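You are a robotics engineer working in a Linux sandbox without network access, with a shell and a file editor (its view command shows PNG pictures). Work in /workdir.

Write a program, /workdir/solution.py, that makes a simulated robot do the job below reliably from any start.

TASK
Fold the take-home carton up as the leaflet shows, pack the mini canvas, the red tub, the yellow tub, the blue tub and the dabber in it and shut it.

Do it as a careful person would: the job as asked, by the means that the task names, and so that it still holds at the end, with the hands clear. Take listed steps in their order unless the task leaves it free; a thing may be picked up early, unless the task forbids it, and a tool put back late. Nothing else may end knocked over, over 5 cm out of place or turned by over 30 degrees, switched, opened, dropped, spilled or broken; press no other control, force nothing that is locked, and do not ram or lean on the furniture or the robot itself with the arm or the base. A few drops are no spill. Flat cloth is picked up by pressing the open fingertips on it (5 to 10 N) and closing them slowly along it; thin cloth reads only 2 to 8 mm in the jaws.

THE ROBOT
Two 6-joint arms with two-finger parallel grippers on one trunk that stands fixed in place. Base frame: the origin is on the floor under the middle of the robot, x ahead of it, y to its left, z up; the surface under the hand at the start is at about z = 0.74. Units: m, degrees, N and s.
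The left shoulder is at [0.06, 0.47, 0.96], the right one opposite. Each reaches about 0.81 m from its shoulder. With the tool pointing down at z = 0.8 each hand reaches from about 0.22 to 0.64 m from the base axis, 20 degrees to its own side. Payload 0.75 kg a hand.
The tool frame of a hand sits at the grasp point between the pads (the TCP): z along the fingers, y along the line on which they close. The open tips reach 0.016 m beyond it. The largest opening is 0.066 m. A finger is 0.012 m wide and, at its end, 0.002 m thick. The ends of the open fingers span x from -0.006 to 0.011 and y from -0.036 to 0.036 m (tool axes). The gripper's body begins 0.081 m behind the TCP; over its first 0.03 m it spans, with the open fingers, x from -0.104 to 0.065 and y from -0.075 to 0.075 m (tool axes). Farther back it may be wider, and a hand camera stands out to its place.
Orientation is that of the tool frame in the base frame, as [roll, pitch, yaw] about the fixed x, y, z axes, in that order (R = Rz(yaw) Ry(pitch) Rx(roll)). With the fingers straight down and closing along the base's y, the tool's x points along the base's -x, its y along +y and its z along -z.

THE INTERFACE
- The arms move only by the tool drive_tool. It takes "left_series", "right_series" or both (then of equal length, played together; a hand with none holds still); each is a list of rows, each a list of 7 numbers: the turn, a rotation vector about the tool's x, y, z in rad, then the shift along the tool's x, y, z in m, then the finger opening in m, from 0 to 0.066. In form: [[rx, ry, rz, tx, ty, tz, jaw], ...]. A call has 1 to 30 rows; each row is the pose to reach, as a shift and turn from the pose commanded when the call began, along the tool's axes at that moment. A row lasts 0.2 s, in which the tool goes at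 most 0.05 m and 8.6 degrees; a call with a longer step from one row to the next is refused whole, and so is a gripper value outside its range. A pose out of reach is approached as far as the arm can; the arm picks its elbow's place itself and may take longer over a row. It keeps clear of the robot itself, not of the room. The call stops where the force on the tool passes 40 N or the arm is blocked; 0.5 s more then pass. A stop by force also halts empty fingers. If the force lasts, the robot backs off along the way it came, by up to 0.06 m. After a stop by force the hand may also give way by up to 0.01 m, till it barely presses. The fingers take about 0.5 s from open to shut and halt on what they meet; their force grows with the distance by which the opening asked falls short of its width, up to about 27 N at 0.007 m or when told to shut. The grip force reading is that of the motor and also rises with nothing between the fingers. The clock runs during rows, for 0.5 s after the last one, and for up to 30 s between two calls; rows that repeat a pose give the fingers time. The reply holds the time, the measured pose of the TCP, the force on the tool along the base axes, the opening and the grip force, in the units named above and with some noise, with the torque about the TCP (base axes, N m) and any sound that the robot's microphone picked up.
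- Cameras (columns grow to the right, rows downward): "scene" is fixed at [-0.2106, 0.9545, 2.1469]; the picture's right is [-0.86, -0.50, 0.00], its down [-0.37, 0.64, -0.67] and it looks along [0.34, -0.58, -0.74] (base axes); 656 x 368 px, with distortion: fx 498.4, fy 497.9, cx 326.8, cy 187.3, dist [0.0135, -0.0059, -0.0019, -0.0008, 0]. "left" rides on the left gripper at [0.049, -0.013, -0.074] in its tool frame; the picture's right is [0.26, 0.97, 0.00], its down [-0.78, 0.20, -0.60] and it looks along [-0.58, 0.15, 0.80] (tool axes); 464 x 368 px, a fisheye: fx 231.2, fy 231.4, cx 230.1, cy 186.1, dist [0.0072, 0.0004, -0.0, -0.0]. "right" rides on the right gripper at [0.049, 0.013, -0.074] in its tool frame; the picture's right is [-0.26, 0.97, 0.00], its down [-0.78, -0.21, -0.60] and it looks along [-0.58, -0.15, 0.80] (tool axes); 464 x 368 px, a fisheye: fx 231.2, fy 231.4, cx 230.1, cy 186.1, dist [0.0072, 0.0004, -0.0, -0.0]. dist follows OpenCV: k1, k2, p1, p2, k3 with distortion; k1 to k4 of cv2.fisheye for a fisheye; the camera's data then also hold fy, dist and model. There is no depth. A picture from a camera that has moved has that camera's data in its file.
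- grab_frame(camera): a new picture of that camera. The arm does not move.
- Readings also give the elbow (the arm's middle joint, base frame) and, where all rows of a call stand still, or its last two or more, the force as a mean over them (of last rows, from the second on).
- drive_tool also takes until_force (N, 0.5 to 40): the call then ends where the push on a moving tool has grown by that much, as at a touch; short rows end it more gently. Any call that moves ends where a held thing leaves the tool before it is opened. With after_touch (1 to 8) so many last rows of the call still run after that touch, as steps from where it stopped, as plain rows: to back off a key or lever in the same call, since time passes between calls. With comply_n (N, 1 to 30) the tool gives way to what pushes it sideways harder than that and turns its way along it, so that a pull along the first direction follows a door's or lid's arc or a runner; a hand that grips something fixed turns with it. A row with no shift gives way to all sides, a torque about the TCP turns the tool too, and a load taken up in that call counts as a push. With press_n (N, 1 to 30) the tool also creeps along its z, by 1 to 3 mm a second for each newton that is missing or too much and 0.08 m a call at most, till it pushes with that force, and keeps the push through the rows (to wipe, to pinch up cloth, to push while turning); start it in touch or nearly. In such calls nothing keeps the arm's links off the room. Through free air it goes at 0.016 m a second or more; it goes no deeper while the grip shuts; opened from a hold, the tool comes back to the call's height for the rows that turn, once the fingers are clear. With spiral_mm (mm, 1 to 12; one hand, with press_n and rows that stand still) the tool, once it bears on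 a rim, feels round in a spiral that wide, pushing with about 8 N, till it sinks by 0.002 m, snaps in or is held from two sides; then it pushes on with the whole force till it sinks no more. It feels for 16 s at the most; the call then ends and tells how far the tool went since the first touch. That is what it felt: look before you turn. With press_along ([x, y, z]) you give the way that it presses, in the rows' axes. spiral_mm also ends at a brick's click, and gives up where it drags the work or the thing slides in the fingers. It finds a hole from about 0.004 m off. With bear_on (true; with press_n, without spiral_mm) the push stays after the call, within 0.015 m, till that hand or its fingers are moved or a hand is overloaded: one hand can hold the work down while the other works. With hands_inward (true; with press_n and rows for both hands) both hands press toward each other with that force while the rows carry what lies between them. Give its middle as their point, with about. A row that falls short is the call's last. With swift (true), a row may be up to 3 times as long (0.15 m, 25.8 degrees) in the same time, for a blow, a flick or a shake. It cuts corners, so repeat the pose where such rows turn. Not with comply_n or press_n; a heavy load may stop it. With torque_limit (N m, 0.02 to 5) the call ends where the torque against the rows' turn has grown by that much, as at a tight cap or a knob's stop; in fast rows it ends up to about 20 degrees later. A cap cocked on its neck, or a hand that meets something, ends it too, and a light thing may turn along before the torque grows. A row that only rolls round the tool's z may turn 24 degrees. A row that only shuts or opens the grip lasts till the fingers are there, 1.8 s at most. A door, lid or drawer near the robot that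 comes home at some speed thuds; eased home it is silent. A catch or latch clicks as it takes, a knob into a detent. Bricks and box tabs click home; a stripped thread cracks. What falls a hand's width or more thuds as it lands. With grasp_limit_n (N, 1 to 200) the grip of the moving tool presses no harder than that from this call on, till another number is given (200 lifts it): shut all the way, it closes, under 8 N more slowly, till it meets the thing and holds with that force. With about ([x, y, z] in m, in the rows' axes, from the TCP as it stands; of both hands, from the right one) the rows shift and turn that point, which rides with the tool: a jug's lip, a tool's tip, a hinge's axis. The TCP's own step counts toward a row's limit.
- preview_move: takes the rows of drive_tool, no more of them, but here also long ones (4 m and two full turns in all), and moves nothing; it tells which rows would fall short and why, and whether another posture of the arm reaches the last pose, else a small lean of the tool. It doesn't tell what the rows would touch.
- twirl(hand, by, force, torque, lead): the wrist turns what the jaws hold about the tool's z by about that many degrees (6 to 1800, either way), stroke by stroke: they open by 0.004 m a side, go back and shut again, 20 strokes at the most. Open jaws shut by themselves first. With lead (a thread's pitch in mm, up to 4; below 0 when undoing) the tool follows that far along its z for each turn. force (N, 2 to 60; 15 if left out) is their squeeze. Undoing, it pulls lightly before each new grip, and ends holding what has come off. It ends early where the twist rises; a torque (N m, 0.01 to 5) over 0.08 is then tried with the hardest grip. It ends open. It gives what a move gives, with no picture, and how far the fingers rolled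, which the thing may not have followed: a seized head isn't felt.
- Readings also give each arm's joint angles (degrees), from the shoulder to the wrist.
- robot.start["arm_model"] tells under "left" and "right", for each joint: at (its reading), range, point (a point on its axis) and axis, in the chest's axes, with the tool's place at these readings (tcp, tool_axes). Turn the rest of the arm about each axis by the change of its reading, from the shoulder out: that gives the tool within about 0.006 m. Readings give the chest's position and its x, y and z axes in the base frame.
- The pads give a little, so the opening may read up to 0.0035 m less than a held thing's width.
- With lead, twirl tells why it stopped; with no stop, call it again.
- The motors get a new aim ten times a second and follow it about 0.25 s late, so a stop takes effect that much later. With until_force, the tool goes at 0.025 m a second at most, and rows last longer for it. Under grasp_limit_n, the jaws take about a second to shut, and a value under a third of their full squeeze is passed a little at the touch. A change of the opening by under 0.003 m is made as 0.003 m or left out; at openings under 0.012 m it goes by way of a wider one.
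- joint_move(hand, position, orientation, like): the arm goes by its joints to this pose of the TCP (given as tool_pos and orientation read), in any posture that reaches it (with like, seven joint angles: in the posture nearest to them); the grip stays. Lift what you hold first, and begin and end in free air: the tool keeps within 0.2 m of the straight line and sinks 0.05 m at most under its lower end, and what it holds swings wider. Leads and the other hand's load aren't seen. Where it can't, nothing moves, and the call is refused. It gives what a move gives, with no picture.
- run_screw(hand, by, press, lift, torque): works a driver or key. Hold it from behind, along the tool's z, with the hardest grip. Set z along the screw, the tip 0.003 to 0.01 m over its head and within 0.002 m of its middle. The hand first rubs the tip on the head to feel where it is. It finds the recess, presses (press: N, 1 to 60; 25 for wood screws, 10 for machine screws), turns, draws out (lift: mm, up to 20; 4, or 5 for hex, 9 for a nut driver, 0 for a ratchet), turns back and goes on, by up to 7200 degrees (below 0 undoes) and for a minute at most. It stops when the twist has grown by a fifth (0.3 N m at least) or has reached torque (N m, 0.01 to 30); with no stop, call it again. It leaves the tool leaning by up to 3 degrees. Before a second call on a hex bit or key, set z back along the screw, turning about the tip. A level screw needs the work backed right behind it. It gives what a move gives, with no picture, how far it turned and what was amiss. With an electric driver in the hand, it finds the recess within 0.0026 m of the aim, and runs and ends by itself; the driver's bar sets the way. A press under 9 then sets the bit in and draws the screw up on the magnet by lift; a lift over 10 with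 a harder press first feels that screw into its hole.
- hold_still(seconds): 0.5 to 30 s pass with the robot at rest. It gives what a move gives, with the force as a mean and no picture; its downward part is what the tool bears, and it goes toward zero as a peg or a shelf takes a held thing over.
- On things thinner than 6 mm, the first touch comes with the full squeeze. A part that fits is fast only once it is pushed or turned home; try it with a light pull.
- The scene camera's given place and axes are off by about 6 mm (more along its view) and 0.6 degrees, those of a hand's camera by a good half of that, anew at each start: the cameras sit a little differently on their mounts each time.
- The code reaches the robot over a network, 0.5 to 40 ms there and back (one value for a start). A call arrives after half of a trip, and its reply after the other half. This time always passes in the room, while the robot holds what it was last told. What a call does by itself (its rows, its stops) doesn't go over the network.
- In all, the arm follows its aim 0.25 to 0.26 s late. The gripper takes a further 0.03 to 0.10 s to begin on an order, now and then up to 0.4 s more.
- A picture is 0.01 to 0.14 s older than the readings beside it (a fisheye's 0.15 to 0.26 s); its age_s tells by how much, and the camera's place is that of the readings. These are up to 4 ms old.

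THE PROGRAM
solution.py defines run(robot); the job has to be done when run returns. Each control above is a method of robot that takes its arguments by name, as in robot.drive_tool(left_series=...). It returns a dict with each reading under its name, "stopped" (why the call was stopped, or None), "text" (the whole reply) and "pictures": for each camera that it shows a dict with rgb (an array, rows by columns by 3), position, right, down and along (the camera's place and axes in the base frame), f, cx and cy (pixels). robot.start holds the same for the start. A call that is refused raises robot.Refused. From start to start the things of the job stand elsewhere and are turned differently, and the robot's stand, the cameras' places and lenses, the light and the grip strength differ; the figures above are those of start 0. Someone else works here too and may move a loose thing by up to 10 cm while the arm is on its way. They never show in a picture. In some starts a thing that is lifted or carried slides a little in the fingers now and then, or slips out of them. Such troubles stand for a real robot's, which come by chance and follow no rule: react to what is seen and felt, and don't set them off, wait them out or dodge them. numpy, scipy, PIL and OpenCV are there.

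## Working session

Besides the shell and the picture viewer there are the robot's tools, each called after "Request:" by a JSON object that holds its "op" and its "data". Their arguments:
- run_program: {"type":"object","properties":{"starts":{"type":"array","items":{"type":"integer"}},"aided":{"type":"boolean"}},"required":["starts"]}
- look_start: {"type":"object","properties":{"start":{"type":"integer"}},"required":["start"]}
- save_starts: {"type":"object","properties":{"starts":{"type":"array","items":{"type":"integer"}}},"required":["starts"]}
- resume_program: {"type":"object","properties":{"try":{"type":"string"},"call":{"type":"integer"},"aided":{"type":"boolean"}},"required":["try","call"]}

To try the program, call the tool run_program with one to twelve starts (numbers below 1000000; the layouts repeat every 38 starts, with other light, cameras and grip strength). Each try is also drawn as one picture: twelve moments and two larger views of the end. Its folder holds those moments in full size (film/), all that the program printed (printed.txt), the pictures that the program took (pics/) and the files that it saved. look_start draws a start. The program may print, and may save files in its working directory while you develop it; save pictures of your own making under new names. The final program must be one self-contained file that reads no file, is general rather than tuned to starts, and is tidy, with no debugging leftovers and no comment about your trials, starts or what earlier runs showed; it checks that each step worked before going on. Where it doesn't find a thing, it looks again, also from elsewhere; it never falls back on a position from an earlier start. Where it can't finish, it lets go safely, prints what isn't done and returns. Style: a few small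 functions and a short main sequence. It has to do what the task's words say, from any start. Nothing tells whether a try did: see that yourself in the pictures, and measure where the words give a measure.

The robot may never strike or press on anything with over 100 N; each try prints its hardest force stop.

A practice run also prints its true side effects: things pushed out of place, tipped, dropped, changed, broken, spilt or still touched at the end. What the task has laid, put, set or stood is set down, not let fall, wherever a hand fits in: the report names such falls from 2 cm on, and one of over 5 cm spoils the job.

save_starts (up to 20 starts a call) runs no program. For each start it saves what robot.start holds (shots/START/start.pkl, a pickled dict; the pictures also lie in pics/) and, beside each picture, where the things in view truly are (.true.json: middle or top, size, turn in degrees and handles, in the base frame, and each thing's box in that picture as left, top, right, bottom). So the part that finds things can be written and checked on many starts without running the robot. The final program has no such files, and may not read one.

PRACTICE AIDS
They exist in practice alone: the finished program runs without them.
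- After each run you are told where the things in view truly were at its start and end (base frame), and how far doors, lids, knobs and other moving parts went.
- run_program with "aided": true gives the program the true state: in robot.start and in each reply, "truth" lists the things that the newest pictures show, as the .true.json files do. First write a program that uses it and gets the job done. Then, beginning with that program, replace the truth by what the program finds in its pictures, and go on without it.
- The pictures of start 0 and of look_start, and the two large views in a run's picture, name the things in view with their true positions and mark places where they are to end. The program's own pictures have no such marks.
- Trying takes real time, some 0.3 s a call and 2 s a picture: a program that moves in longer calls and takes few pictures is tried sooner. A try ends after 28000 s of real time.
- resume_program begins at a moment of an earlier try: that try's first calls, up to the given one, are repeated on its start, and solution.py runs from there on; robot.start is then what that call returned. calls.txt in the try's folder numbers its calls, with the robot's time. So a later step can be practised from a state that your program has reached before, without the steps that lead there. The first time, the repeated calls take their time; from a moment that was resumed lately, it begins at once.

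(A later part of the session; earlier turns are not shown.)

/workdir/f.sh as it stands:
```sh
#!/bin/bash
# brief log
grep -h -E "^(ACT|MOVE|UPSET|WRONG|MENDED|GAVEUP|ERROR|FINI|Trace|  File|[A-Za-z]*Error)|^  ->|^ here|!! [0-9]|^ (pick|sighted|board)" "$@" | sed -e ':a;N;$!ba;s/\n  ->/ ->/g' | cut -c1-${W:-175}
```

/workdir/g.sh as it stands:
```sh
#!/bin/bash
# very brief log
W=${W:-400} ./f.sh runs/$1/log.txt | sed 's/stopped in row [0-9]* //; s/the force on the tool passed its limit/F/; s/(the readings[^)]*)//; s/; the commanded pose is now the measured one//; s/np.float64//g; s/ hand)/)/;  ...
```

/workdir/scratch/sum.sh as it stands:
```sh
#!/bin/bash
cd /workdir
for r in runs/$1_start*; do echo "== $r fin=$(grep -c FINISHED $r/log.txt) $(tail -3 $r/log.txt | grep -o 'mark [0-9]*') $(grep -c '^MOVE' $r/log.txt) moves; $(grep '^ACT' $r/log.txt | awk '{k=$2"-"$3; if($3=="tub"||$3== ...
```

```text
truly, at the start (base frame, m): take-home carton middle [0.433, -0.133, 0.741], turned 15.0 degrees; mini canvas middle [0.462, -0.443, 0.754], turned -117.0 degrees; take-home carton inside top [0.433, -0.131, 0.743], turned 15.0 degrees; red tub middle [0.326, 0.466, 0.756], turned -173.0 degrees; yellow tub middle [0.335, 0.395, 0.756], turned -133.0 degrees; blue tub middle [0.344, 0.323, 0.756], turned -93.0 degrees; dabber middle [0.362, -0.386, 0.754], turned -27.0 degrees; take-home carton left side middle [0.321, -0.162, 0.741], turned to 0.0 degrees (shut 90.0, open 0.0); take-home carton lid flap middle [0.344, 0.203, 0.741], turned to 0.0 degrees (shut 90.0, open 0.0); take-home carton front wall middle [0.464, -0.249, 0.741], turned to -0.0 degrees (shut 90.0, open 0.0); take-home carton lid middle [0.372, 0.096, 0.741], turned to 0.0 degrees (shut 90.0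, open 0.0); take-home carton left front ear middle [0.353, -0.281, 0.741], turned to -0.0 degrees (shut 90.0, open 0.0); take-home carton right lid wing middle [0.474, 0.126, 0.741], turned to 0.0 degrees (shut 90.0, open 0.0); take-home carton wall top middle [0.471, -0.276, 0.741], turned to -0.0 degrees (shut 90.0, open 0.0); take-home carton back wall middle [0.402, -0.016, 0.741], turned to -0.0 degrees (shut 90.0, open 0.0); take-home carton left back ear middle [0.29, -0.046, 0.741], turned to 0.0 degrees (shut 90.0, open 0.0)
truly, at the end (base frame, m): take-home carton middle [0.384, -0.101, 0.741], turned 1.0 degrees; take-home carton inside top [0.384, -0.1, 0.743], turned 1.0 degrees; tub board middle [0.343, 0.39, 0.749], turned -174.0 degrees; take-home carton wall top middle [0.386, -0.195, 0.79], turned to 81.7 degrees (shut 90.0, open 0.0); take-home carton front wall middle [0.386, -0.198, 0.766], turned to 89.5 degrees (shut 90.0, open 0.0); canvas board middle [0.409, -0.416, 0.749], turned -117.0 degrees; take-home carton inner wall middle [0.386, -0.191, 0.767], turned to 97.3 degrees (shut 90.0, open 0.0); take-home carton lid middle [0.384, -0.094, 0.786], turned to 94.4 degrees (shut 90.0, open 0.0); take-home carton left side middle [0.292, -0.103, 0.766], turned to 89.5 degrees (shut 90.0, open 0.0); take-home carton left lid wing middle [0.298, -0.099, 0.767], turned to 94.1 degrees (shut 90.0, open 0.0); take-home carton right side middle [0.476, -0.099, 0.766], turned to 89.5 degrees (shut 90.0, open 0.0); take-home carton left back ear middle [0.317, -0.009, 0.766], turned to 89.6 degrees (shut 90.0, open 0.0); take-home carton back wall middle [0.382, -0.004, 0.766], turned to 87.7 degrees (shut 90.0, open 0.0)
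truly, parts that move: take-home carton left side turns from 90 (shut) to 0 (open) degrees: 0 at the start, 0 to 140.8 on the way, 89.5 at the end; take-home carton lid flap turns from 90 (shut) to 0 (open) degrees: 0 at the start, 0 to 119 on the way, 85.4 at the end; take-home carton front wall turns from 90 (shut) to 0 (open) degrees: -0 at the start, -0 to 91.3 on the way, 89.5 at the end; take-home carton lid turns from 90 (shut) to 0 (open) degrees: 0 at the start, -1.1 to 94.4 on the way, 94.4 at the end; take-home carton left front ear turns from 90 (shut) to 0 (open) degrees: -0 at the start, -13.2 to 135.3 on the way, 89.6 at the end; take-home carton right lid wing turns from 90 (shut) to 0 (open) degrees: 0 at the start, 0 to 172 on the way, 94.4 at the end; take-home carton wall top turns from 90 (shut) to 0 (open) degrees: -0 at the start, -0 to 101.7 on the way, 81.7 at the end; take-home carton back wall turns from 90 (shut) to 0 (open) degrees: -0 at the start, -0.5 to 91.7 on the way, 87.7 at the end

start 242: the program ran to its end; ended at 925 s after 719 calls; force stops 0; side effects: none; picture: runs/075_start242/film.png
truly, at the start (base frame, m): take-home carton middle [0.345, -0.093, 0.741], turned 7.0 degrees; mini canvas middle [0.345, -0.439, 0.754], turned 101.0 degrees; take-home carton inside top [0.344, -0.092, 0.743], turned 7.0 degrees; red tub middle [0.287, 0.366, 0.756], turned -84.0 degrees; yellow tub middle [0.359, 0.374, 0.756], turned -44.0 degrees; blue tub middle [0.43, 0.381, 0.756], turned -4.0 degrees; dabber middle [0.459, -0.423, 0.754], turned -169.0 degrees; take-home carton front wall middle [0.36, -0.213, 0.741], turned to -0.0 degrees (shut 90.0, open 0.0); take-home carton left side middle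 [0.23, -0.108, 0.741], turned to 0.0 degrees (shut 90.0, open 0.0); take-home carton wall top middle [0.363, -0.24, 0.741], turned to -0.0 degrees (shut 90.0, open 0.0); take-home carton lid middle [0.315, 0.141, 0.741], turned to 0.0 degrees (shut 90.0, open 0.0); take-home carton left front ear middle [0.245, -0.229, 0.741], turned to -0.0 degrees (shut 90.0, open 0.0); take-home carton right side middle [0.459, -0.079, 0.741], turned to 0.0 degrees (shut 90.0, open 0.0); take-home carton inner wall middle [0.367, -0.267, 0.741], turned to 0.0 degrees (shut 90.0, open 0.0); take-home carton back wall middle [0.329, 0.026, 0.741], turned to -0.0 degrees (shut 90.0, open 0.0); take-home carton lid flap middle [0.301, 0.251, 0.741], turned to 0.0 degrees (shut 90.0, open 0.0)
truly, at the end (base frame, m): take-home carton middle [0.374, -0.087, 0.741], turned 2.0 degrees; take-home carton inside top [0.374, -0.086, 0.743], turned 2.0 degrees; tub board middle [0.366, 0.383, 0.749], turned -84.0 degrees; take-home carton wall top middle [0.376, -0.181, 0.79], turned to 80.8 degrees (shut 90.0, open 0.0); take-home carton left front ear middle [0.314, -0.183, 0.766], turned to 89.6 degrees (shut 90.0, open 0.0); canvas board middle [0.404, -0.428, 0.749], turned 101.0 degrees; take-home carton front wall middle [0.376, -0.184, 0.766], turned to 89.5 degrees (shut 90.0, open 0.0); take-home carton inner wall middle [0.376, -0.177, 0.767], turned to 98.2 degrees (shut 90.0, open 0.0); take-home carton lid middle [0.374, -0.08, 0.786], turned to 94.5 degrees (shut 90.0, open 0.0); take-home carton left side middle [0.282, -0.09, 0.766], turned to 89.6 degrees (shut 90.0, open 0.0); take-home carton left lid wing middle [0.288, -0.085, 0.767], turned to 94.1 degrees (shut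 90.0, open 0.0); take-home carton right side middle [0.465, -0.085, 0.766], turned to 89.6 degrees (shut 90.0, open 0.0); take-home carton back wall middle [0.371, 0.01, 0.766], turned to 87.5 degrees (shut 90.0, open 0.0); take-home carton left back ear middle [0.306, 0.004, 0.766], turned to 89.8 degrees (shut 90.0, open 0.0)
truly, parts that move: take-home carton front wall turns from 90 (shut) to 0 (open) degrees: -0 at the start, -0 to 94.4 on the way, 89.5 at the end; take-home carton left side turns from 90 (shut) to 0 (open) degrees: 0 at the start, 0 to 139.9 on the way, 89.6 at the end; take-home carton wall top turns from 90 (shut) to 0 (open) degrees: -0 at the start, -1.3 to 97.8 on the way, 80.8 at the end; take-home carton lid turns from 90 (shut) to 0 (open) degrees: 0 at the start, -1.9 to 94.5 on the way, 94.5 at the end; take-home carton left front ear turns from 90 (shut) to 0 (open) degrees: -0 at the start, -11.3 to 138.6 on the way, 89.6 at the end; take-home carton right side turns from 90 (shut) to 0 (open) degrees: 0 at the start, 0 to 137.1 on the way, 89.6 at the end; take-home carton inner wall turns from 90 (shut) to 0 (open) degrees: 0 at the start, -0.9 to 108.8 on the way, 98.2 at the end; take-home carton back wall turns from 90 (shut) to 0 (open) degrees: -0 at the start, -0.2 to 90.8 on the way, 87.5 at the end

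start 243: the program ran to its end; ended at 983 s after 750 calls; force stops 0; side effects: none; picture: runs/075_start243/film.png
truly, at the start (base frame, m): take-home carton middle [0.418, -0.075, 0.741], turned 2.0 degrees; mini canvas middle [0.511, -0.337, 0.754], turned -70.0 degrees; take-home carton inside top [0.418, -0.073, 0.743], turned 2.0 degrees; red tub middle [0.462, 0.522, 0.756], turned 165.0 degrees; yellow tub middle [0.444, 0.453, 0.756], turned -155.0 degrees; blue tub middle [0.426, 0.383, 0.756], turned -115.0 degrees; dabber middle [0.401, -0.372, 0.754], turned 20.0 degrees; take-home carton left lid wing middle [0.302, 0.16, 0.741], turned to 0.0 degrees (shut 90.0, open 0.0); take-home carton left side middle [0.303, -0.08, 0.741], turned to 0.0 degrees (shut 90.0, open 0.0); take-home carton lid middle [0.408, 0.161, 0.741], turned to 0.0 degrees (shut 90.0, open 0.0); take-home carton left front ear middle [0.308, -0.202, 0.741], turned to -0.0 degrees (shut 90.0, open 0.0); take-home carton left back ear middle [0.298, 0.04, 0.741], turned to 0.0 degrees (shut 90.0, open 0.0); take-home carton lid flap middle [0.404, 0.272, 0.741], turned to 0.0 degrees (shut 90.0, open 0.0); take-home carton back wall middle [0.413, 0.046, 0.741], turned to -0.0 degrees (shut 90.0, open 0.0); take-home carton front wall middle [0.423, -0.196, 0.741], turned to -0.0 degrees (shut 90.0, open 0.0); take-home carton wall top middle [0.424, -0.223, 0.741], turned to -0.0 degrees (shut 90.0, open 0.0)
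truly, at the end (base frame, m): take-home carton middle [0.369, -0.09, 0.741], turned 0.0 degrees; take-home carton inside top [0.369, -0.089, 0.743], turned 0.0 degrees; take-home carton wall top middle [0.37, -0.184, 0.79], turned to 84.3 degrees (shut 90.0, open 0.0); take-home carton front wall middle [0.37, -0.187, 0.766], turned to 89.4 degrees (shut 90.0, open 0.0); take-home carton inner wall middle [0.37, -0.18, 0.767], turned to 94.8 degrees (shut 90.0, open 0.0); canvas board middle [0.454, -0.358, 0.749], turned -70.0 degrees; tub board middle [0.45, 0.443, 0.749], turned 165.0 degrees; take-home carton lid middle [0.369, -0.083, 0.786], turned to 94.5 degrees (shut 90.0, open 0.0); take-home carton left side middle [0.278, -0.091, 0.766], turned to 89.6 degrees (shut 90.0, open 0.0); take-home carton left lid wing middle [0.284, -0.086, 0.767], turned to 94.2 degrees (shut 90.0, open 0.0); take-home carton right side middle [0.461, -0.09, 0.766], turned to 89.6 degrees (shut 90.0, open 0.0); take-home carton back wall middle [0.369, 0.007, 0.766], turned to 87.5 degrees (shut 90.0, open 0.0); take-home carton left back ear middle [0.304, 0.003, 0.766], turned to 89.9 degrees (shut 90.0, open 0.0)
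truly, parts that move: take-home carton left lid wing turns from 90 (shut) to 0 (open) degrees: 0 at the start, -0.1 to 172 on the way, 94.2 at the end; take-home carton left side turns from 90 (shut) to 0 (open) degrees: 0 at the start, 0 to 141.9 on the way, 89.6 at the end; take-home carton lid turns from 90 (shut) to 0 (open) degrees: 0 at the start, -1.6 to 94.5 on the way, 94.5 at the end; take-home carton left front ear turns from 90 (shut) to 0 (open) degrees: -0 at the start, -15.4 to 136.9 on the way, 89.6 at the end; take-home carton left back ear turns from 90 (shut) to 0 (open) degrees: 0 at the start, -15.3 to 172 on the way, 89.9 at the end; take-home carton lid flap turns from 90 (shut) to 0 (open) degrees: 0 at the start, 0 to 120.2 on the way, 85.2 at the end; take-home carton back wall turns from 90 (shut) to 0 (open) degrees: -0 at the start, -0.8 to 91.7 on the way, 87.5 at the end; take-home carton front wall turns from 90 (shut) to 0 (open) degrees: -0 at the start, -0 to 93.7 on the way, 89.4 at the end

start 244: the program ran to its end; ended at 1345 s after 911 calls; force stops 2, the hardest at 40 N; side effects: none; picture: runs/075_start244/film.png
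truly, at the start (base frame, m): take-home carton middle [0.495, -0.158, 0.741], turned 17.0 degrees; mini canvas middle [0.442, -0.446, 0.754], turned 69.0 degrees; take-home carton inside top [0.494, -0.156, 0.743], turned 17.0 degrees; red tub middle [0.41, 0.275, 0.756], turned -89.0 degrees; yellow tub middle [0.482, 0.277, 0.756], turned -49.0 degrees; blue tub middle [0.554, 0.279, 0.756], turned -9.0 degrees; dabber middle [0.548, -0.492, 0.754], turned 159.0 degrees; take-home carton left side middle [0.384, -0.191, 0.741], turned to 0.0 degrees (shut 90.0, open 0.0); take-home carton left front ear middle [0.42, -0.309, 0.741], turned to -0.0 degrees (shut 90.0, open 0.0); take-home carton front wall middle [0.53, -0.273, 0.741], turned to -0.0 degrees (shut 90.0, open 0.0); take-home carton wall top middle [0.538, -0.299, 0.741], turned to -0.0 degrees (shut 90.0, open 0.0); take-home carton left back ear middle [0.349, -0.076, 0.741], turned to 0.0 degrees (shut 90.0, open 0.0); take-home carton inner wall middle [0.546, -0.325, 0.741], turned to 0.0 degrees (shut 90.0, open 0.0); take-home carton left lid wing middle [0.324, 0.041, 0.741], turned to 0.0 degrees (shut 90.0, open 0.0); take-home carton lid flap middle [0.394, 0.174, 0.741], turned to 0.0 degrees (shut 90.0, open 0.0); take-home carton lid middle [0.426, 0.068, 0.741], turned to 0.0 degrees (shut 90.0, open 0.0)
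truly, at the end (base frame, m): take-home carton inside top [0.4, -0.105, 0.743], turned 1.0 degrees; take-home carton wall top middle [0.401, -0.2, 0.79], turned to 80.9 degrees (shut 90.0, open 0.0); take-home carton left front ear middle [0.339, -0.201, 0.766], turned to 89.6 degrees (shut 90.0, open 0.0); take-home carton front wall middle [0.401, -0.203, 0.766], turned to 89.5 degrees (shut 90.0, open 0.0); take-home carton inner wall middle [0.401, -0.196, 0.767], turned to 98.1 degrees (shut 90.0, open 0.0); tub board middle [0.489, 0.285, 0.749], turned -89.0 degrees; take-home carton left side middle [0.309, -0.108, 0.766], turned to 89.2 degrees (shut 90.0, open 0.0); take-home carton left lid wing middle [0.315, -0.103, 0.767], turned to 94.7 degrees (shut 90.0, open 0.0); take-home carton lid middle [0.4, -0.1, 0.786], turned to 94.1 degrees (shut 90.0, open 0.0); canvas board middle [0.495, -0.482, 0.749], turned 76.0 degrees; take-home carton right side middle [0.492, -0.106, 0.766], turned to 89.6 degrees (shut 90.0, open 0.0); take-home carton left back ear middle [0.281, -0.011, 0.765], turned to -82.4 degrees (shut 90.0, open 0.0); take-home carton back wall middle [0.399, -0.009, 0.766], turned to 88.0 degrees (shut 90.0, open 0.0)
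truly, parts that move: take-home carton left side turns from 90 (shut) to 0 (open) degrees: 0 at the start, -0.2 to 146.8 on the way, 89.2 at the end; take-home carton left front ear turns from 90 (shut) to 0 (open) degrees: -0 at the start, -27.9 to 134.2 on the way, 89.6 at the end; take-home carton front wall turns from 90 (shut) to 0 (open) degrees: -0 at the start, -0 to 92.6 on the way, 89.5 at the end; take-home carton wall top turns from 90 (shut) to 0 (open) degrees: -0 at the start, -0.5 to 98.1 on the way, 80.9 at the end; take-home carton left back ear turns from 90 (shut) to 0 (open) degrees: 0 at the start, -140 to 0.2 on the way, -82.4 at the end; take-home carton inner wall turns from 90 (shut) to 0 (open) degrees: 0 at the start, -0.5 to 108.9 on the way, 98.1 at the end; take-home carton left lid wing turns from 90 (shut) to 0 (open) degrees: 0 at the start, -1.1 to 172 on the way, 94.7 at the end; take-home carton lid flap turns from 90 (shut) to 0 (open) degrees: 0 at the start, 0 to 120.4 on the way, 85.8 at the end

start 245: the program ran to its end; ended at 926 s after 721 calls; force stops 0; side effects: none; picture: runs/075_start245/film.png
truly, at the start (base frame, m): take-home carton middle [0.426, -0.073, 0.741], turned -15.0 degrees; mini canvas middle [0.581, -0.421, 0.754], turned -121.0 degrees; take-home carton inside top [0.426, -0.072, 0.743], turned -15.0 degrees; red tub middle [0.502, 0.498, 0.756], turned 132.0 degrees; yellow tub middle [0.448, 0.45, 0.756], turned 172.0 degrees; blue tub middle [0.395, 0.402, 0.756], turned -148.0 degrees; dabber middle [0.485, -0.358, 0.754], turned -31.0 degrees; take-home carton left lid wing middle [0.385, 0.185, 0.741], turned to 0.0 degrees (shut 90.0, open 0.0); take-home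 carton left side middle [0.314, -0.044, 0.741], turned to 0.0 degrees (shut 90.0, open 0.0); take-home carton left front ear middle [0.283, -0.162, 0.741], turned to -0.0 degrees (shut 90.0, open 0.0); take-home carton lid middle [0.487, 0.155, 0.741], turned to 0.0 degrees (shut 90.0, open 0.0); take-home carton left back ear middle [0.345, 0.073, 0.741], turned to 0.0 degrees (shut 90.0, open 0.0); take-home carton lid flap middle [0.515, 0.262, 0.741], turned to 0.0 degrees (shut 90.0, open 0.0); take-home carton front wall middle [0.395, -0.19, 0.741], turned to -0.0 degrees (shut 90.0, open 0.0); take-home carton wall top middle [0.388, -0.216, 0.741], turned to -0.0 degrees (shut 90.0, open 0.0); take-home carton back wall middle [0.457, 0.043, 0.741], turned to -0.0 degrees (shut 90.0, open 0.0)
truly, at the end (base frame, m): take-home carton middle [0.379, -0.092, 0.741], turned 0.0 degrees; take-home carton inside top [0.379, -0.09, 0.743], turned 0.0 degrees; take-home carton wall top middle [0.379, -0.186, 0.79], turned to 82.4 degrees (shut 90.0, open 0.0); take-home carton front wall middle [0.379, -0.189, 0.766], turned to 89.5 degrees (shut 90.0, open 0.0); take-home carton inner wall middle [0.379, -0.182, 0.767], turned to 96.7 degrees (shut 90.0, open 0.0); tub board middle [0.448, 0.439, 0.749], turned 132.0 degrees; canvas board middle [0.528, -0.393, 0.749], turned -120.0 degrees; take-home carton lid middle [0.379, -0.085, 0.786], turned to 94.1 degrees (shut 90.0, open 0.0); take-home carton left side middle [0.287, -0.093, 0.766], turned to 89.6 degrees (shut 90.0, open 0.0); take-home carton left lid wing middle [0.293, -0.088, 0.767], turned to 94.2 degrees (shut 90.0, open 0.0); take-home carton right side middle [0.471, -0.092, 0.766], turned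 to 89.6 degrees (shut 90.0, open 0.0); take-home carton back wall middle [0.378, 0.005, 0.766], turned to 87.9 degrees (shut 90.0, open 0.0); take-home carton left back ear middle [0.314, 0.0, 0.766], turned to 90.6 degrees (shut 90.0, open 0.0)
truly, parts that move: take-home carton left lid wing turns from 90 (shut) to 0 (open) degrees: 0 at the start, -0.1 to 172 on the way, 94.2 at the end; take-home carton left side turns from 90 (shut) to 0 (open) degrees: 0 at the start, 0 to 137.6 on the way, 89.6 at the end; take-home carton left front ear turns from 90 (shut) to 0 (open) degrees: -0 at the start, -6.3 to 137.1 on the way, 89.6 at the end; take-home carton lid turns from 90 (shut) to 0 (open) degrees: 0 at the start, -1.6 to 94.1 on the way, 94.1 at the end; take-home carton left back ear turns from 90 (shut) to 0 (open) degrees: 0 at the start, -6.3 to 172 on the way, 90.6 at the end; take-home carton lid flap turns from 90 (shut) to 0 (open) degrees: 0 at the start, 0 to 121.2 on the way, 85.7 at the end; take-home carton front wall turns from 90 (shut) to 0 (open) degrees: -0 at the start, -0 to 94.3 on the way, 89.5 at the end; take-home carton wall top turns from 90 (shut) to 0 (open) degrees: -0 at the start, -0 to 106 on the way, 82.4 at the end

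start 246: the program ran to its end; ended at 905 s after 690 calls; force stops 0; side effects: none; picture: runs/075_start246/film.png
truly, at the start (base frame, m): take-home carton middle [0.378, -0.072, 0.741], turned 6.0 degrees; mini canvas middle [0.502, -0.435, 0.754], turned -124.0 degrees; take-home carton inside top [0.378, -0.07, 0.743], turned 6.0 degrees; red tub middle [0.416, 0.445, 0.756], turned -112.0 degrees; yellow tub middle [0.483, 0.418, 0.756], turned -72.0 degrees; blue tub middle [0.549, 0.391, 0.756], turned -32.0 degrees; dabber middle [0.41, -0.366, 0.754], turned -34.0 degrees; take-home carton lid middle [0.354, 0.163, 0.741], turned to -0.0 degrees (shut 90.0, open 0.0); take-home carton lid flap middle [0.342, 0.274, 0.741], turned to 0.0 degrees (shut 90.0, open 0.0); take-home carton right lid wing middle [0.458, 0.178, 0.741], turned to 0.0 degrees (shut 90.0, open 0.0); take-home carton left lid wing middle [0.248, 0.155, 0.741], turned to 0.0 degrees (shut 90.0, open 0.0); take-home carton back wall middle [0.366, 0.048, 0.741], turned to -0.0 degrees (shut 90.0, open 0.0); take-home carton right back ear middle [0.481, 0.06, 0.741], turned to 0.0 degrees (shut 90.0, open 0.0); take-home carton left back ear middle [0.251, 0.036, 0.741], turned to 0.0 degrees (shut 90.0, open 0.0); take-home carton left side middle [0.263, -0.084, 0.741], turned to -0.0 degrees (shut 90.0, open 0.0); tub board middle [0.493, 0.422, 0.749], turned -112.0 degrees
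truly, at the end (base frame, m): take-home carton middle [0.38, -0.092, 0.741], turned 1.0 degrees; take-home carton inside top [0.38, -0.09, 0.743], turned 1.0 degrees; take-home carton wall top middle [0.381, -0.186, 0.79], turned to 82.5 degrees (shut 90.0, open 0.0); take-home carton front wall middle [0.381, -0.189, 0.766], turned to 89.5 degrees (shut 90.0, open 0.0); take-home carton inner wall middle [0.381, -0.182, 0.767], turned to 96.6 degrees (shut 90.0, open 0.0); canvas board middle [0.46, -0.402, 0.749], turned -126.0 degrees; tub board middle [0.493, 0.422, 0.749], turned -112.0 degrees; take-home carton lid middle [0.38, -0.085, 0.786], turned to 93.9 degrees (shut 90.0, open 0.0); take-home carton left side middle [0.288, -0.093, 0.766], turned to 89.5 degrees (shut 90.0, open 0.0); take-home carton left lid wing middle [0.294, -0.089, 0.767], turned to 93.9 degrees (shut 90.0, open 0.0); take-home carton right side middle [0.471, -0.091, 0.766], turned to 89.5 degrees (shut 90.0, open 0.0); take-home carton back wall middle [0.378, 0.005, 0.766], turned to 88.1 degrees (shut 90.0, open 0.0); take-home carton left back ear middle [0.314, 0.0, 0.766], turned to 90.5 degrees (shut 90.0, open 0.0)
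truly, parts that move: take-home carton lid turns from 90 (shut) to 0 (open) degrees: -0 at the start, -1.5 to 93.9 on the way, 93.9 at the end; take-home carton lid flap turns from 90 (shut) to 0 (open) degrees: 0 at the start, 0 to 119.9 on the way, 86 at the end; take-home carton right lid wing turns from 90 (shut) to 0 (open) degrees: 0 at the start, 0 to 172 on the way, 95.5 at the end; take-home carton left lid wing turns from 90 (shut) to 0 (open) degrees: 0 at the start, 0 to 172 on the way, 93.9 at the end; take-home carton back wall turns from 90 (shut) to 0 (open) degrees: -0 at the start, -0.3 to 90.7 on the way, 88.1 at the end; take-home carton right back ear turns from 90 (shut) to 0 (open) degrees: 0 at the start, -6.8 to 172 on the way, 90.5 at the end; take-home carton left back ear turns from 90 (shut) to 0 (open) degrees: 0 at the start, -12.3 to 172 on the way, 90.5 at the end; take-home carton left side turns from 90 (shut) to 0 (open) degrees: -0 at the start, -0 to 140.4 on the way, 89.5 at the end

start 247: the program ran to its end; ended at 893 s after 688 calls; force stops 0; side effects: none; picture: runs/075_start247/film.png
truly, at the start (base frame, m): take-home carton middle [0.436, -0.06, 0.741], turned -1.0 degrees; mini canvas middle [0.614, -0.393, 0.754], turned -74.0 degrees; take-home carton inside top [0.436, -0.059, 0.743], turned -1.0 degrees; red tub middle [0.341, 0.364, 0.756], turned -64.0 degrees; yellow tub middle [0.406, 0.395, 0.756], turned -24.0 degrees; blue tub middle [0.471, 0.427, 0.756], turned 16.0 degrees; dabber middle [0.502, -0.42, 0.754], turned 16.0 degrees; take-home carton left side middle [0.32, -0.059, 0.741], turned to 0.0 degrees (shut 90.0, open 0.0); take-home carton left front ear middle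 [0.319, -0.182, 0.741], turned to -0.0 degrees (shut 90.0, open 0.0); take-home carton front wall middle [0.434, -0.181, 0.741], turned to -0.0 degrees (shut 90.0, open 0.0); take-home carton wall top middle [0.434, -0.209, 0.741], turned to -0.0 degrees (shut 90.0, open 0.0); take-home carton left lid wing middle [0.333, 0.18, 0.741], turned to 0.0 degrees (shut 90.0, open 0.0); take-home carton inner wall middle [0.434, -0.236, 0.741], turned to 0.0 degrees (shut 90.0, open 0.0); take-home carton left back ear middle [0.322, 0.061, 0.741], turned to 0.0 degrees (shut 90.0, open 0.0); take-home carton lid middle [0.439, 0.176, 0.741], turned to 0.0 degrees (shut 90.0, open 0.0); take-home carton back wall middle [0.437, 0.06, 0.741], turned to -0.0 degrees (shut 90.0, open 0.0)
truly, at the end (base frame, m): take-home carton middle [0.378, -0.091, 0.741], turned 0.0 degrees; take-home carton inside top [0.378, -0.09, 0.743], turned 0.0 degrees; take-home carton wall top middle [0.379, -0.185, 0.79], turned to 80.3 degrees (shut 90.0, open 0.0); take-home carton front wall middle [0.379, -0.188, 0.766], turned to 89.5 degrees (shut 90.0, open 0.0); tub board middle [0.41, 0.406, 0.749], turned -64.0 degrees; take-home carton inner wall middle [0.379, -0.181, 0.767], turned to 98.8 degrees (shut 90.0, open 0.0); take-home carton lid middle [0.378, -0.086, 0.786], turned to 93.0 degrees (shut 90.0, open 0.0); take-home carton left side middle [0.287, -0.092, 0.766], turned to 89.5 degrees (shut 90.0, open 0.0); take-home carton left lid wing middle [0.293, -0.089, 0.767], turned to 94.8 degrees (shut 90.0, open 0.0); canvas board middle [0.556, -0.41, 0.749], turned -74.0 degrees; take-home carton right side middle [0.47, -0.091, 0.766], turned to 89.5 degrees (shut 90.0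, open 0.0); take-home carton left back ear middle [0.313, 0.0, 0.766], turned to 91.7 degrees (shut 90.0, open 0.0); take-home carton back wall middle [0.378, 0.006, 0.766], turned to 89.0 degrees (shut 90.0, open 0.0)
truly, parts that move: take-home carton left side turns from 90 (shut) to 0 (open) degrees: 0 at the start, 0 to 141 on the way, 89.5 at the end; take-home carton left front ear turns from 90 (shut) to 0 (open) degrees: -0 at the start, -13.6 to 137 on the way, 89.6 at the end; take-home carton front wall turns from 90 (shut) to 0 (open) degrees: -0 at the start, -0 to 92.7 on the way, 89.5 at the end; take-home carton wall top turns from 90 (shut) to 0 (open) degrees: -0 at the start, -1.6 to 99.9 on the way, 80.3 at the end; take-home carton left lid wing turns from 90 (shut) to 0 (open) degrees: 0 at the start, 0 to 172 on the way, 94.8 at the end; take-home carton inner wall turns from 90 (shut) to 0 (open) degrees: 0 at the start, -1.3 to 106.2 on the way, 98.8 at the end; take-home carton left back ear turns from 90 (shut) to 0 (open) degrees: 0 at the start, -13.5 to 172 on the way, 91.7 at the end; take-home carton lid turns from 90 (shut) to 0 (open) degrees: 0 at the start, -1.3 to 93 on the way, 93 at the end

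start 248: the program ran to its end; ended at 949 s after 724 calls; force stops 0; side effects: none; picture: runs/075_start248/film.png
truly, at the start (base frame, m): take-home carton middle [0.429, -0.052, 0.741], turned -5.0 degrees; mini canvas middle [0.413, -0.37, 0.754], turned 53.0 degrees; take-home carton inside top [0.429, -0.05, 0.743], turned -5.0 degrees; red tub middle [0.611, 0.451, 0.756], turned 101.0 degrees; yellow tub middle [0.54, 0.437, 0.756], turned 141.0 degrees; blue tub middle [0.469, 0.423, 0.756], turned -179.0 degrees; dabber middle [0.502, -0.443, 0.754], turned 143.0 degrees; take-home carton left lid wing middle [0.346, 0.196, 0.741], turned to 0.0 degrees (shut 90.0, open 0.0); take-home carton left side middle [0.314, -0.041, 0.741], turned to 0.0 degrees (shut 90.0, open 0.0); take-home carton left front ear middle [0.303, -0.163, 0.741], turned to -0.0 degrees (shut 90.0, open 0.0); take-home carton front wall middle [0.418, -0.172, 0.741], turned to -0.0 degrees (shut 90.0, open 0.0); take-home carton lid middle [0.451, 0.183, 0.741], turned to 0.0 degrees (shut 90.0, open 0.0); take-home carton wall top middle [0.416, -0.199, 0.741], turned to -0.0 degrees (shut 90.0, open 0.0); take-home carton lid flap middle [0.461, 0.294, 0.741], turned to 0.0 degrees (shut 90.0, open 0.0); take-home carton left back ear middle [0.325, 0.078, 0.741], turned to 0.0 degrees (shut 90.0, open 0.0); take-home carton inner wall middle [0.413, -0.226, 0.741], turned to 0.0 degrees (shut 90.0, open 0.0)
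truly, at the end (base frame, m): take-home carton middle [0.379, -0.094, 0.741], turned 1.0 degrees; take-home carton inside top [0.379, -0.093, 0.743], turned 1.0 degrees; take-home carton wall top middle [0.381, -0.188, 0.79], turned to 81.0 degrees (shut 90.0, open 0.0); take-home carton left front ear middle [0.318, -0.189, 0.766], turned to 89.6 degrees (shut 90.0, open 0.0); take-home carton front wall middle [0.381, -0.191, 0.766], turned to 89.5 degrees (shut 90.0, open 0.0); take-home carton inner wall middle [0.38, -0.184, 0.767], turned to 98.0 degrees (shut 90.0, open 0.0); canvas board middle [0.46, -0.408, 0.749], turned 52.0 degrees; take-home carton lid middle [0.379, -0.088, 0.786], turned to 94.0 degrees (shut 90.0, open 0.0); take-home carton left side middle [0.288, -0.096, 0.766], turned to 89.5 degrees (shut 90.0, open 0.0); tub board middle [0.533, 0.428, 0.749], turned 101.0 degrees; take-home carton left lid wing middle [0.294, -0.091, 0.767], turned to 94.4 degrees (shut 90.0, open 0.0); take-home carton right side middle [0.471, -0.093, 0.766], turned to 89.5 degrees (shut 90.0, open 0.0); take-home carton left back ear middle [0.313, -0.002, 0.766], turned to 90.5 degrees (shut 90.0, open 0.0); take-home carton back wall middle [0.378, 0.003, 0.766], turned to 88.0 degrees (shut 90.0, open 0.0)
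truly, parts that move: take-home carton left lid wing turns from 90 (shut) to 0 (open) degrees: 0 at the start, 0 to 172 on the way, 94.4 at the end; take-home carton left side turns from 90 (shut) to 0 (open) degrees: 0 at the start, 0 to 140.5 on the way, 89.5 at the end; take-home carton left front ear turns from 90 (shut) to 0 (open) degrees: -0 at the start, -12.6 to 139.2 on the way, 89.6 at the end; take-home carton front wall turns from 90 (shut) to 0 (open) degrees: -0 at the start, -0 to 92.6 on the way, 89.5 at the end; take-home carton lid turns from 90 (shut) to 0 (open) degrees: 0 at the start, -1.4 to 94 on the way, 94 at the end; take-home carton wall top turns from 90 (shut) to 0 (open) degrees: -0 at the start, -1.6 to 104.4 on the way, 81 at the end; take-home carton lid flap turns from 90 (shut) to 0 (open) degrees: 0 at the start, 0 to 120.2 on the way, 85.8 at the end; take-home carton left back ear turns from 90 (shut) to 0 (open) degrees: 0 at the start, -12.5 to 172 on the way, 90.5 at the end

start 249: the program ran to its end; ended at 888 s after 696 calls; force stops 0; side effects: none; picture: runs/075_start249/film.png
truly, at the start (base frame, m): take-home carton middle [0.452, -0.026, 0.741], turned 20.0 degrees; mini canvas middle [0.459, -0.328, 0.754], turned 89.0 degrees; take-home carton inside top [0.451, -0.025, 0.743], turned 20.0 degrees; red tub middle [0.628, 0.44, 0.756], turned 90.0 degrees; yellow tub middle [0.556, 0.44, 0.756], turned 130.0 degrees; blue tub middle [0.484, 0.44, 0.756], turned 170.0 degrees; dabber middle [0.574, -0.336, 0.754], turned 179.0 degrees; take-home carton left side middle [0.343, -0.066, 0.741], turned to 0.0 degrees (shut 90.0, open 0.0); take-home carton left front ear middle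 [0.386, -0.181, 0.741], turned to -0.0 degrees (shut 90.0, open 0.0); take-home carton lid middle [0.37, 0.195, 0.741], turned to -0.0 degrees (shut 90.0, open 0.0); take-home carton front wall middle [0.493, -0.14, 0.741], turned to -0.0 degrees (shut 90.0, open 0.0); take-home carton left back ear middle [0.302, 0.047, 0.741], turned to 0.0 degrees (shut 90.0, open 0.0); take-home carton lid flap middle [0.332, 0.3, 0.741], turned to 0.0 degrees (shut 90.0, open 0.0); take-home carton wall top middle [0.503, -0.165, 0.741], turned to -0.0 degrees (shut 90.0, open 0.0); take-home carton left lid wing middle [0.27, 0.162, 0.741], turned to 0.0 degrees (shut 90.0, open 0.0); take-home carton right lid wing middle [0.468, 0.235, 0.741], turned to 0.0 degrees (shut 90.0, open 0.0)
truly, at the end (base frame, m): take-home carton middle [0.404, -0.1, 0.741], turned 0.0 degrees; take-home carton inside top [0.404, -0.098, 0.743], turned 0.0 degrees; take-home carton wall top middle [0.404, -0.194, 0.79], turned to 80.1 degrees (shut 90.0, open 0.0); take-home carton front wall middle [0.404, -0.197, 0.766], turned to 89.5 degrees (shut 90.0, open 0.0); take-home carton inner wall middle [0.404, -0.19, 0.767], turned to 98.9 degrees (shut 90.0, open 0.0); take-home carton lid flap middle [0.404, -0.185, 0.767], turned to 86.4 degrees (shut 90.0, open 0.0); canvas board middle [0.52, -0.335, 0.749], turned 91.0 degrees; take-home carton left side middle [0.313, -0.1, 0.766], turned to 89.5 degrees (shut 90.0, open 0.0); take-home carton left lid wing middle [0.319, -0.096, 0.769], turned to 95.5 degrees (shut 90.0, open 0.0); take-home carton lid middle [0.405, -0.093, 0.788], turned to 93.4 degrees (shut 90.0, open 0.0); tub board middle [0.548, 0.432, 0.749], turned 90.0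 degrees; take-home carton right side middle [0.496, -0.1, 0.766], turned to 89.5 degrees (shut 90.0, open 0.0); take-home carton left back ear middle [0.34, -0.007, 0.766], turned to 90.8 degrees (shut 90.0, open 0.0); take-home carton back wall middle [0.405, -0.002, 0.766], turned to 87.6 degrees (shut 90.0, open 0.0)
truly, parts that move: take-home carton left side turns from 90 (shut) to 0 (open) degrees: 0 at the start, -7.5 to 141.2 on the way, 89.5 at the end; take-home carton left front ear turns from 90 (shut) to 0 (open) degrees: -0 at the start, -13.9 to 138.3 on the way, 89.6 at the end; take-home carton lid turns from 90 (shut) to 0 (open) degrees: -0 at the start, -1.4 to 93.4 on the way, 93.4 at the end; take-home carton front wall turns from 90 (shut) to 0 (open) degrees: -0 at the start, -0 to 92.9 on the way, 89.5 at the end; take-home carton left back ear turns from 90 (shut) to 0 (open) degrees: 0 at the start, -13.8 to 172 on the way, 90.8 at the end; take-home carton lid flap turns from 90 (shut) to 0 (open) degrees: 0 at the start, 0 to 122.2 on the way, 86.4 at the end; take-home carton wall top turns from 90 (shut) to 0 (open) degrees: -0 at the start, -0 to 99.4 on the way, 80.1 at the end; take-home carton left lid wing turns from 90 (shut) to 0 (open) degrees: 0 at the start, -0.1 to 172 on the way, 95.5 at the end
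```

```bash
cd /workdir; scratch/sum.sh 075 | cut -c1-220; for d in runs/075_*; do awk -v d=$d '/^MOVE slide/{m=$0; n=1; next} n&&/^UPSET/{u=$0} n&&/^  -> /{print d, m, "=>", $4,$5,$6,$7,$8, (u?"UPSET":""); n=0; u=""}' $d/log.txt; done | cut -c1-140
```

```text
== runs/075_start240 fin=1 mark 671 5 moves; 
== runs/075_start241 fin=1 mark 670 4 moves; sideL-lift×2 
   ACT sideL lift 4.3 :: UPSET 90 stopped in row 5 (left hand): the force on the tool passed its limit at 40 N (the readings are from after the stop);
== runs/075_start242 fin=1 mark 717 6 moves; wingL-lift×2 
   ACT wingL lift 1.6 :: UPSET 432 a pose was out of reach
   ACT wingL lift 1.6 :: REFUSED joint_move left
   ACT wingL lift 1.6 :: REFUSED joint_move right
   ACT wingL lift 1.6 :: REFUSED joint_move left
== runs/075_start243 fin=1 mark 748 6 moves; wingL-lift×2 front-roll_front×2 
   ACT wingL lift 2.3 :: UPSET 486 a pose was out of reach
== runs/075_start244 fin=1 mark 909 9 moves; wingR-lift×2 bearL-fold_ear×8 mini-place×2 sideL-lay×2 
   ACT sideL lay 10.6 :: UPSET 154 stopped in row 4 (left hand): the force on the tool passed its limit at 40 N (the readings are from after the stop)
   ACT bearL fold_ear 0.5 :: UPSET 282 stopped in row 2 (left hand): the force on the tool passed its limit at 40 N (the readings are from after the s
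   ACT mini canvas place 4 :: UPSET 776 the carton does not look as expected
== runs/075_start245 fin=1 mark 719 6 moves; sideR-lift×2 
== runs/075_start246 fin=1 mark 688 7 moves; 
== runs/075_start247 fin=1 mark 686 4 moves; 
== runs/075_start248 fin=1 mark 722 7 moves; front-lift×2 
== runs/075_start249 fin=1 mark 694 4 moves; sideR-lift×2 
== runs/075_start271 fin=1 mark 743 8 moves; mini-pick×2 sideR-lift×2 mini-search×2 
   ACT mini canvas pick 14.5 :: UPSET 602 nothing is in the jaws
== runs/075_start273 fin=1 mark 760 9 moves; blue-pick×2 flap-lift×2 
   MOVE slide [ 0.37 -0.05] -5 :: UPSET 18 the carton does not look as expected
   ACT flap lift 5.9 :: UPSET 538 stopped in row 4 (right hand): the force on the tool passed its limit at 40 N (the readings are from after the stop)
   ACT blue tub pick 5.9 :: UPSET 684 nothing is in the jaws
runs/075_start240 MOVE slide [ 0.39 -0.11] 5 => [ 0.396 -0.111] 8  
runs/075_start241 MOVE slide [ 0.39 -0.11] 5 => [ 0.381 -0.105] 5  
runs/075_start243 MOVE slide [ 0.37 -0.11] 15 => [ 0.373 -0.111] 15  
runs/075_start244 MOVE slide [ 0.404 -0.15 ] 5 => [ 0.397 -0.148] 4  
runs/075_start246 MOVE slide [ 0.37 -0.09] 5 => [ 0.369 -0.092] 4  
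runs/075_start247 MOVE slide [ 0.39 -0.11] 5 => [ 0.384 -0.106] 5  
runs/075_start248 MOVE slide [ 0.37 -0.09] 5 => [ 0.384 -0.072] -4  
runs/075_start249 MOVE slide [ 0.376 -0.07 ] -5 => [ 0.386 -0.069] -6  
runs/075_start271 MOVE slide [ 0.416 -0.09 ] -15 => [ 0.409 -0.081] -16  
runs/075_start273 MOVE slide [ 0.37 -0.05] -5 => [ 0.438 -0.087] 18  UPSET
runs/075_start273 MOVE slide [ 0.37 -0.03] -15 => [ 0.362 -0.021] -15  
```

```bash
cd /workdir; cat > scratch/sh.sh <<'EOF'
#!/bin/bash
awk -v a=$2 -v b=$3 '/^== mark/{on=($3>=a && $3<b)} on' /workdir/runs/$1*/log.txt | cut -c1-${4:-210}
EOF
chmod +x scratch/sh.sh; ./g.sh 075_start244 | cut -c1-190 | head -60; scratch/sh.sh 075_start244 120 185
```

```text
 here -79.8
MOVE slide [.404 -0.15 ] 5 -> 18 t=23 [ .397 -.148] 4 
sideR lift 5.1 -> 56 t=67 [0.4 -.151] 4 sideR=54(53) 
sideR lay 9.8 -> 77 t=99 [.399 -.154] 4 sideR=79(80) bearR=-13(-0) 
 here -2.0
MOVE haul [.364 -0.11 ] 25
MENDED bearR -11 -1 -0.2 -> 87 t=122 [.366 -.113] 25 bearR=-1(-0) 
sideL lift 4.4 -> 124 t=166 [.367 -0.11 ] 25 sideL=50(51) 
sideL lay 8.5
WRONG 141 {'bearL': 42} -> 141 t=190 [.363 -.114] 32 sideL=75(75) bearL=-13(-55) 
sideL lay 10.6
WRONG 144 {'bearL': 42}
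WRONG 148 {'bearL': 42}
UPSET 154 (left): F at 40 N 
WRONG 161 {'bearL': 56} -> 161 t=218 [.362 -.115] 32 sideL=87(86) fearL=-7(-12) bearL=2(-54) 
fearR fe 4.0
WRONG 164 {'bearL': 56}
WRONG 179 {'bearL': 56} -> 179 t=246 [.365 -.113] 32 inner=4(0) bearL=2(-54) fearR=77(77) 
 here -26.0
MOVE haul [.424 -0.11 ] 26
WRONG 181 {'bearL': 56}
WRONG 189 {'bearL': 56} -> 189 t=266 [.424 -.111] 26 fearL=-12(-12) bearL=2(-54) 
fearL fe 6.8
WRONG 192 {'bearL': 57}
WRONG 196 {'bearL': 57}
WRONG 207 {'bearL': 57} -> 207 t=290 [.423 -.107] 26 sideL=77(78) fearL=74(74) bearL=2(-54) 
bearR fe 8.1 -> 226 t=316 [.421 -.108] 25 bearR=97(97) 
 here -2.1
bearL fe -2.1
WRONG 229 {'bearL': 56}
WRONG 232 {'bearL': 56}
WRONG 243 {'bearL': 79}
MENDED fearL 74 59 58.7 -> 243 t=369 [.431 -.114] 27 fearL=59(59) bearL=-0(-80) 
 here -4.1
MOVE haul [.444 -0.15 ] 16
WRONG 245 {'bearL': 79}
WRONG 253 {'bearL': 80} -> 253 t=412 [.446 -.149] 16 bearL=1(-80) 
bearL fe 1.6
WRONG 256 {'bearL': 81}
WRONG 260 {'bearL': 82}
WRONG 271 {'bearL': 81} -> 271 t=437 [.447 -.153] 15 bearL=-3(-83) 
 here 0.5
bearL fe 0.5
WRONG 274 {'bearL': 81}
WRONG 277 {'bearL': 81}
UPSET 282 (left): F at 40 N 
WRONG 289 {'bearL': 71} -> 289 t=476 [.444 -0.16 ] 16 bearL=-13(-83) 
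 here -2.7
bearL fe -2.7
WRONG 292 {'bearL': 70}
WRONG 296 {'bearL': 70}
WRONG 296 {'bearL': 70}
WRONG 308 {'bearL': 83} -> 308 t=530 [.447 -.164] 15 bearL=-1(-84) 
bearL fe 2.3
WRONG 311 {'bearL': 83}
WRONG 315 {'bearL': 83}
WRONG 326 {'bearL': 82} -> 326 t=554 [.448 -.169] 14 sideL=82(82) bearL=-2(-84) 
bearL fe 3.3
WRONG 329 {'bearL': 82}
WRONG 332 {'bearL': 82}
== mark 124 sideL
ACT sideL lay 8.5
 stances sideL r along -45 lean -8 tilt 0 side -1 score 11.8; sideL l along 60 lean 30 tilt -30 side 1 score 8.5;
 see 127 rl 0.95 0.91x92 0.95x225 
 see 131 r 0.94 0.94x88 
 #133 lay /14 | r [-107 -41  34] e[2 -1 0] F[-11 -2  6] gap 0.0/26 | hold 24 | sideL=84 | [0.364, -0.109, 0.741] 25.0 0
 #134 lay /14 | r [-83 -44 39] e[-8 -3 4] F[-26 -9 22] gap 0.0/26 | hold 24 | sideL=102 bearL=-15 | [0.371, -0.105, 0.741] 29.0 0
 #135 lay /14 | r [-59 -43 26] e[3 -3 0] F[-9 -3 10] gap 0.0/26 | hold 26 | sideL=132 bearL=-94 | [0.374, -0.103, 0.741] 32.0 0
 #137 off /14 | r [-117 -43  59] e[2 -2 2] F[7 2 -3] gap 0.0/26 | hold 24 | sideL=129 | [0.374, -0.103, 0.741] 32.0 0
 see 141 lr 0.94 0.95x195 0.94x328 bearL+42
WRONG 141 {'bearL': 42}
  -> 141 t=190 [ 0.363 -0.114] 32 sideL=75(75) bearL=-13(-55)  
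== mark 141 sideL
ACT sideL lay 10.6
 stances sideL r along -45 lean -30 tilt -10 side -1 score 10.6; sideL l along 40 lean 30 tilt 0 side -1 score 11.0;
 see 144 rl 0.87 0.81x110 0.87x255 bearL+42
WRONG 144 {'bearL': 42}
 see 148 r 0.85 0.85x112 bearL+42
WRONG 148 {'bearL': 42}
 #150 lay /14 | r [-90 -42 37] e[0 -2 -2] F[-9 0 5] gap 0.0/26 | hold 22 | sideL=109 bearL=-55 | [0.361, -0.116, 0.741] 32.0 0
 #151 lay /14 | r [-66 -42 26] e[-5 -2 -1] F[-15 -1 10] gap 0.0/26 | hold 23 | sideL=142 fearL=-13 | [0.362, -0.115, 0.741] 32.0 0
 #152 lay /14 | r [-65 -42 24] e[-3 -2 -3] F[-19 -4  9] gap 0.0/27 | hold 26 | sideL=145 fearL=-22 | [0.362, -0.115, 0.741] 32.0 0
   !! 154 stopped in row 4 (left hand): the force on the tool passed its limit at 40 N ; 
UPSET 154 stopped in row 4 (left hand): the force on the tool passed its limit at 40 N (the readings are from after the stop); the commanded pose is now the measured one
 see 161 lr 0.85 0.89x126 0.85x377 fearL+5 bearL+56
WRONG 161 {'bearL': 56}
  -> 161 t=218 [ 0.362 -0.115] 32 sideL=87(86) fearL=-7(-12) bearL=2(-54)  
== mark 161 fearR
ACT fearR fold_ear 4.0
 stances sideR r along -93 lean 8 tilt 0 side 1 score 4.0; sideR l along 56 lean -30 tilt 12 side 1 score 6.6;
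 see 164 rl 0.89 0.85x159 0.89x290 bearL+56
WRONG 164 {'bearL': 56}
 see 169 r 0.85 0.85x157 
 #171 enter | r [131 -133  17] e[-2 -4 3] F[7 -1 -4] gap 11.8/0 | sideL=86 | [0.363, -0.115, 0.742] 32.0 0
 #172 fearR /16 | r [90 -125  30] e[-3 1 2] F[14 -2 -4] gap 44.2/0 | hold 25 | fearL=-12 sideR=86 fearR=58 | [0.363, -0.115, 0.742] 32.0 0
 #173 fearR /16 | r [83 -62 31] e[-0 6 1] F[-12 -1  2] gap 36.2/0 | hold 26 | sideR=80 fearR=140 | [0.363, -0.115, 0.742] 32.0 0
 see 179 lr 0.91 0.89x123 0.91x306 inner+4 bearL+56
WRONG 179 {'bearL': 56}
  -> 179 t=246 [ 0.365 -0.113] 32 inner=4(0) bearL=2(-54) fearR=77(77)  
== mark 179 fearL
 here -26.0; (-1,-2,1) -9.8 (-2,-2,1) -19.8 (-1,-2,2) -12.3 (-1,-3,1) -10.4 (-1,-1,2) -16.4 (0,-2,2) -2.3 (1,-2,2) 7.3
MOVE haul [ 0.424 -0.11 ] 26
 stances sideL r along 20 lean -8 tilt 0 side -1 score 14.0;
 see 181 r 0.85 0.85x143 inner+4 bearL+56
WRONG 181 {'bearL': 56}
 see 189 lr 0.88 0.87x62 0.88x231 bearL+56
WRONG 189 {'bearL': 56}
  -> 189 t=266 [ 0.424 -0.111] 26 fearL=-12(-12) bearL=2(-54)  
```

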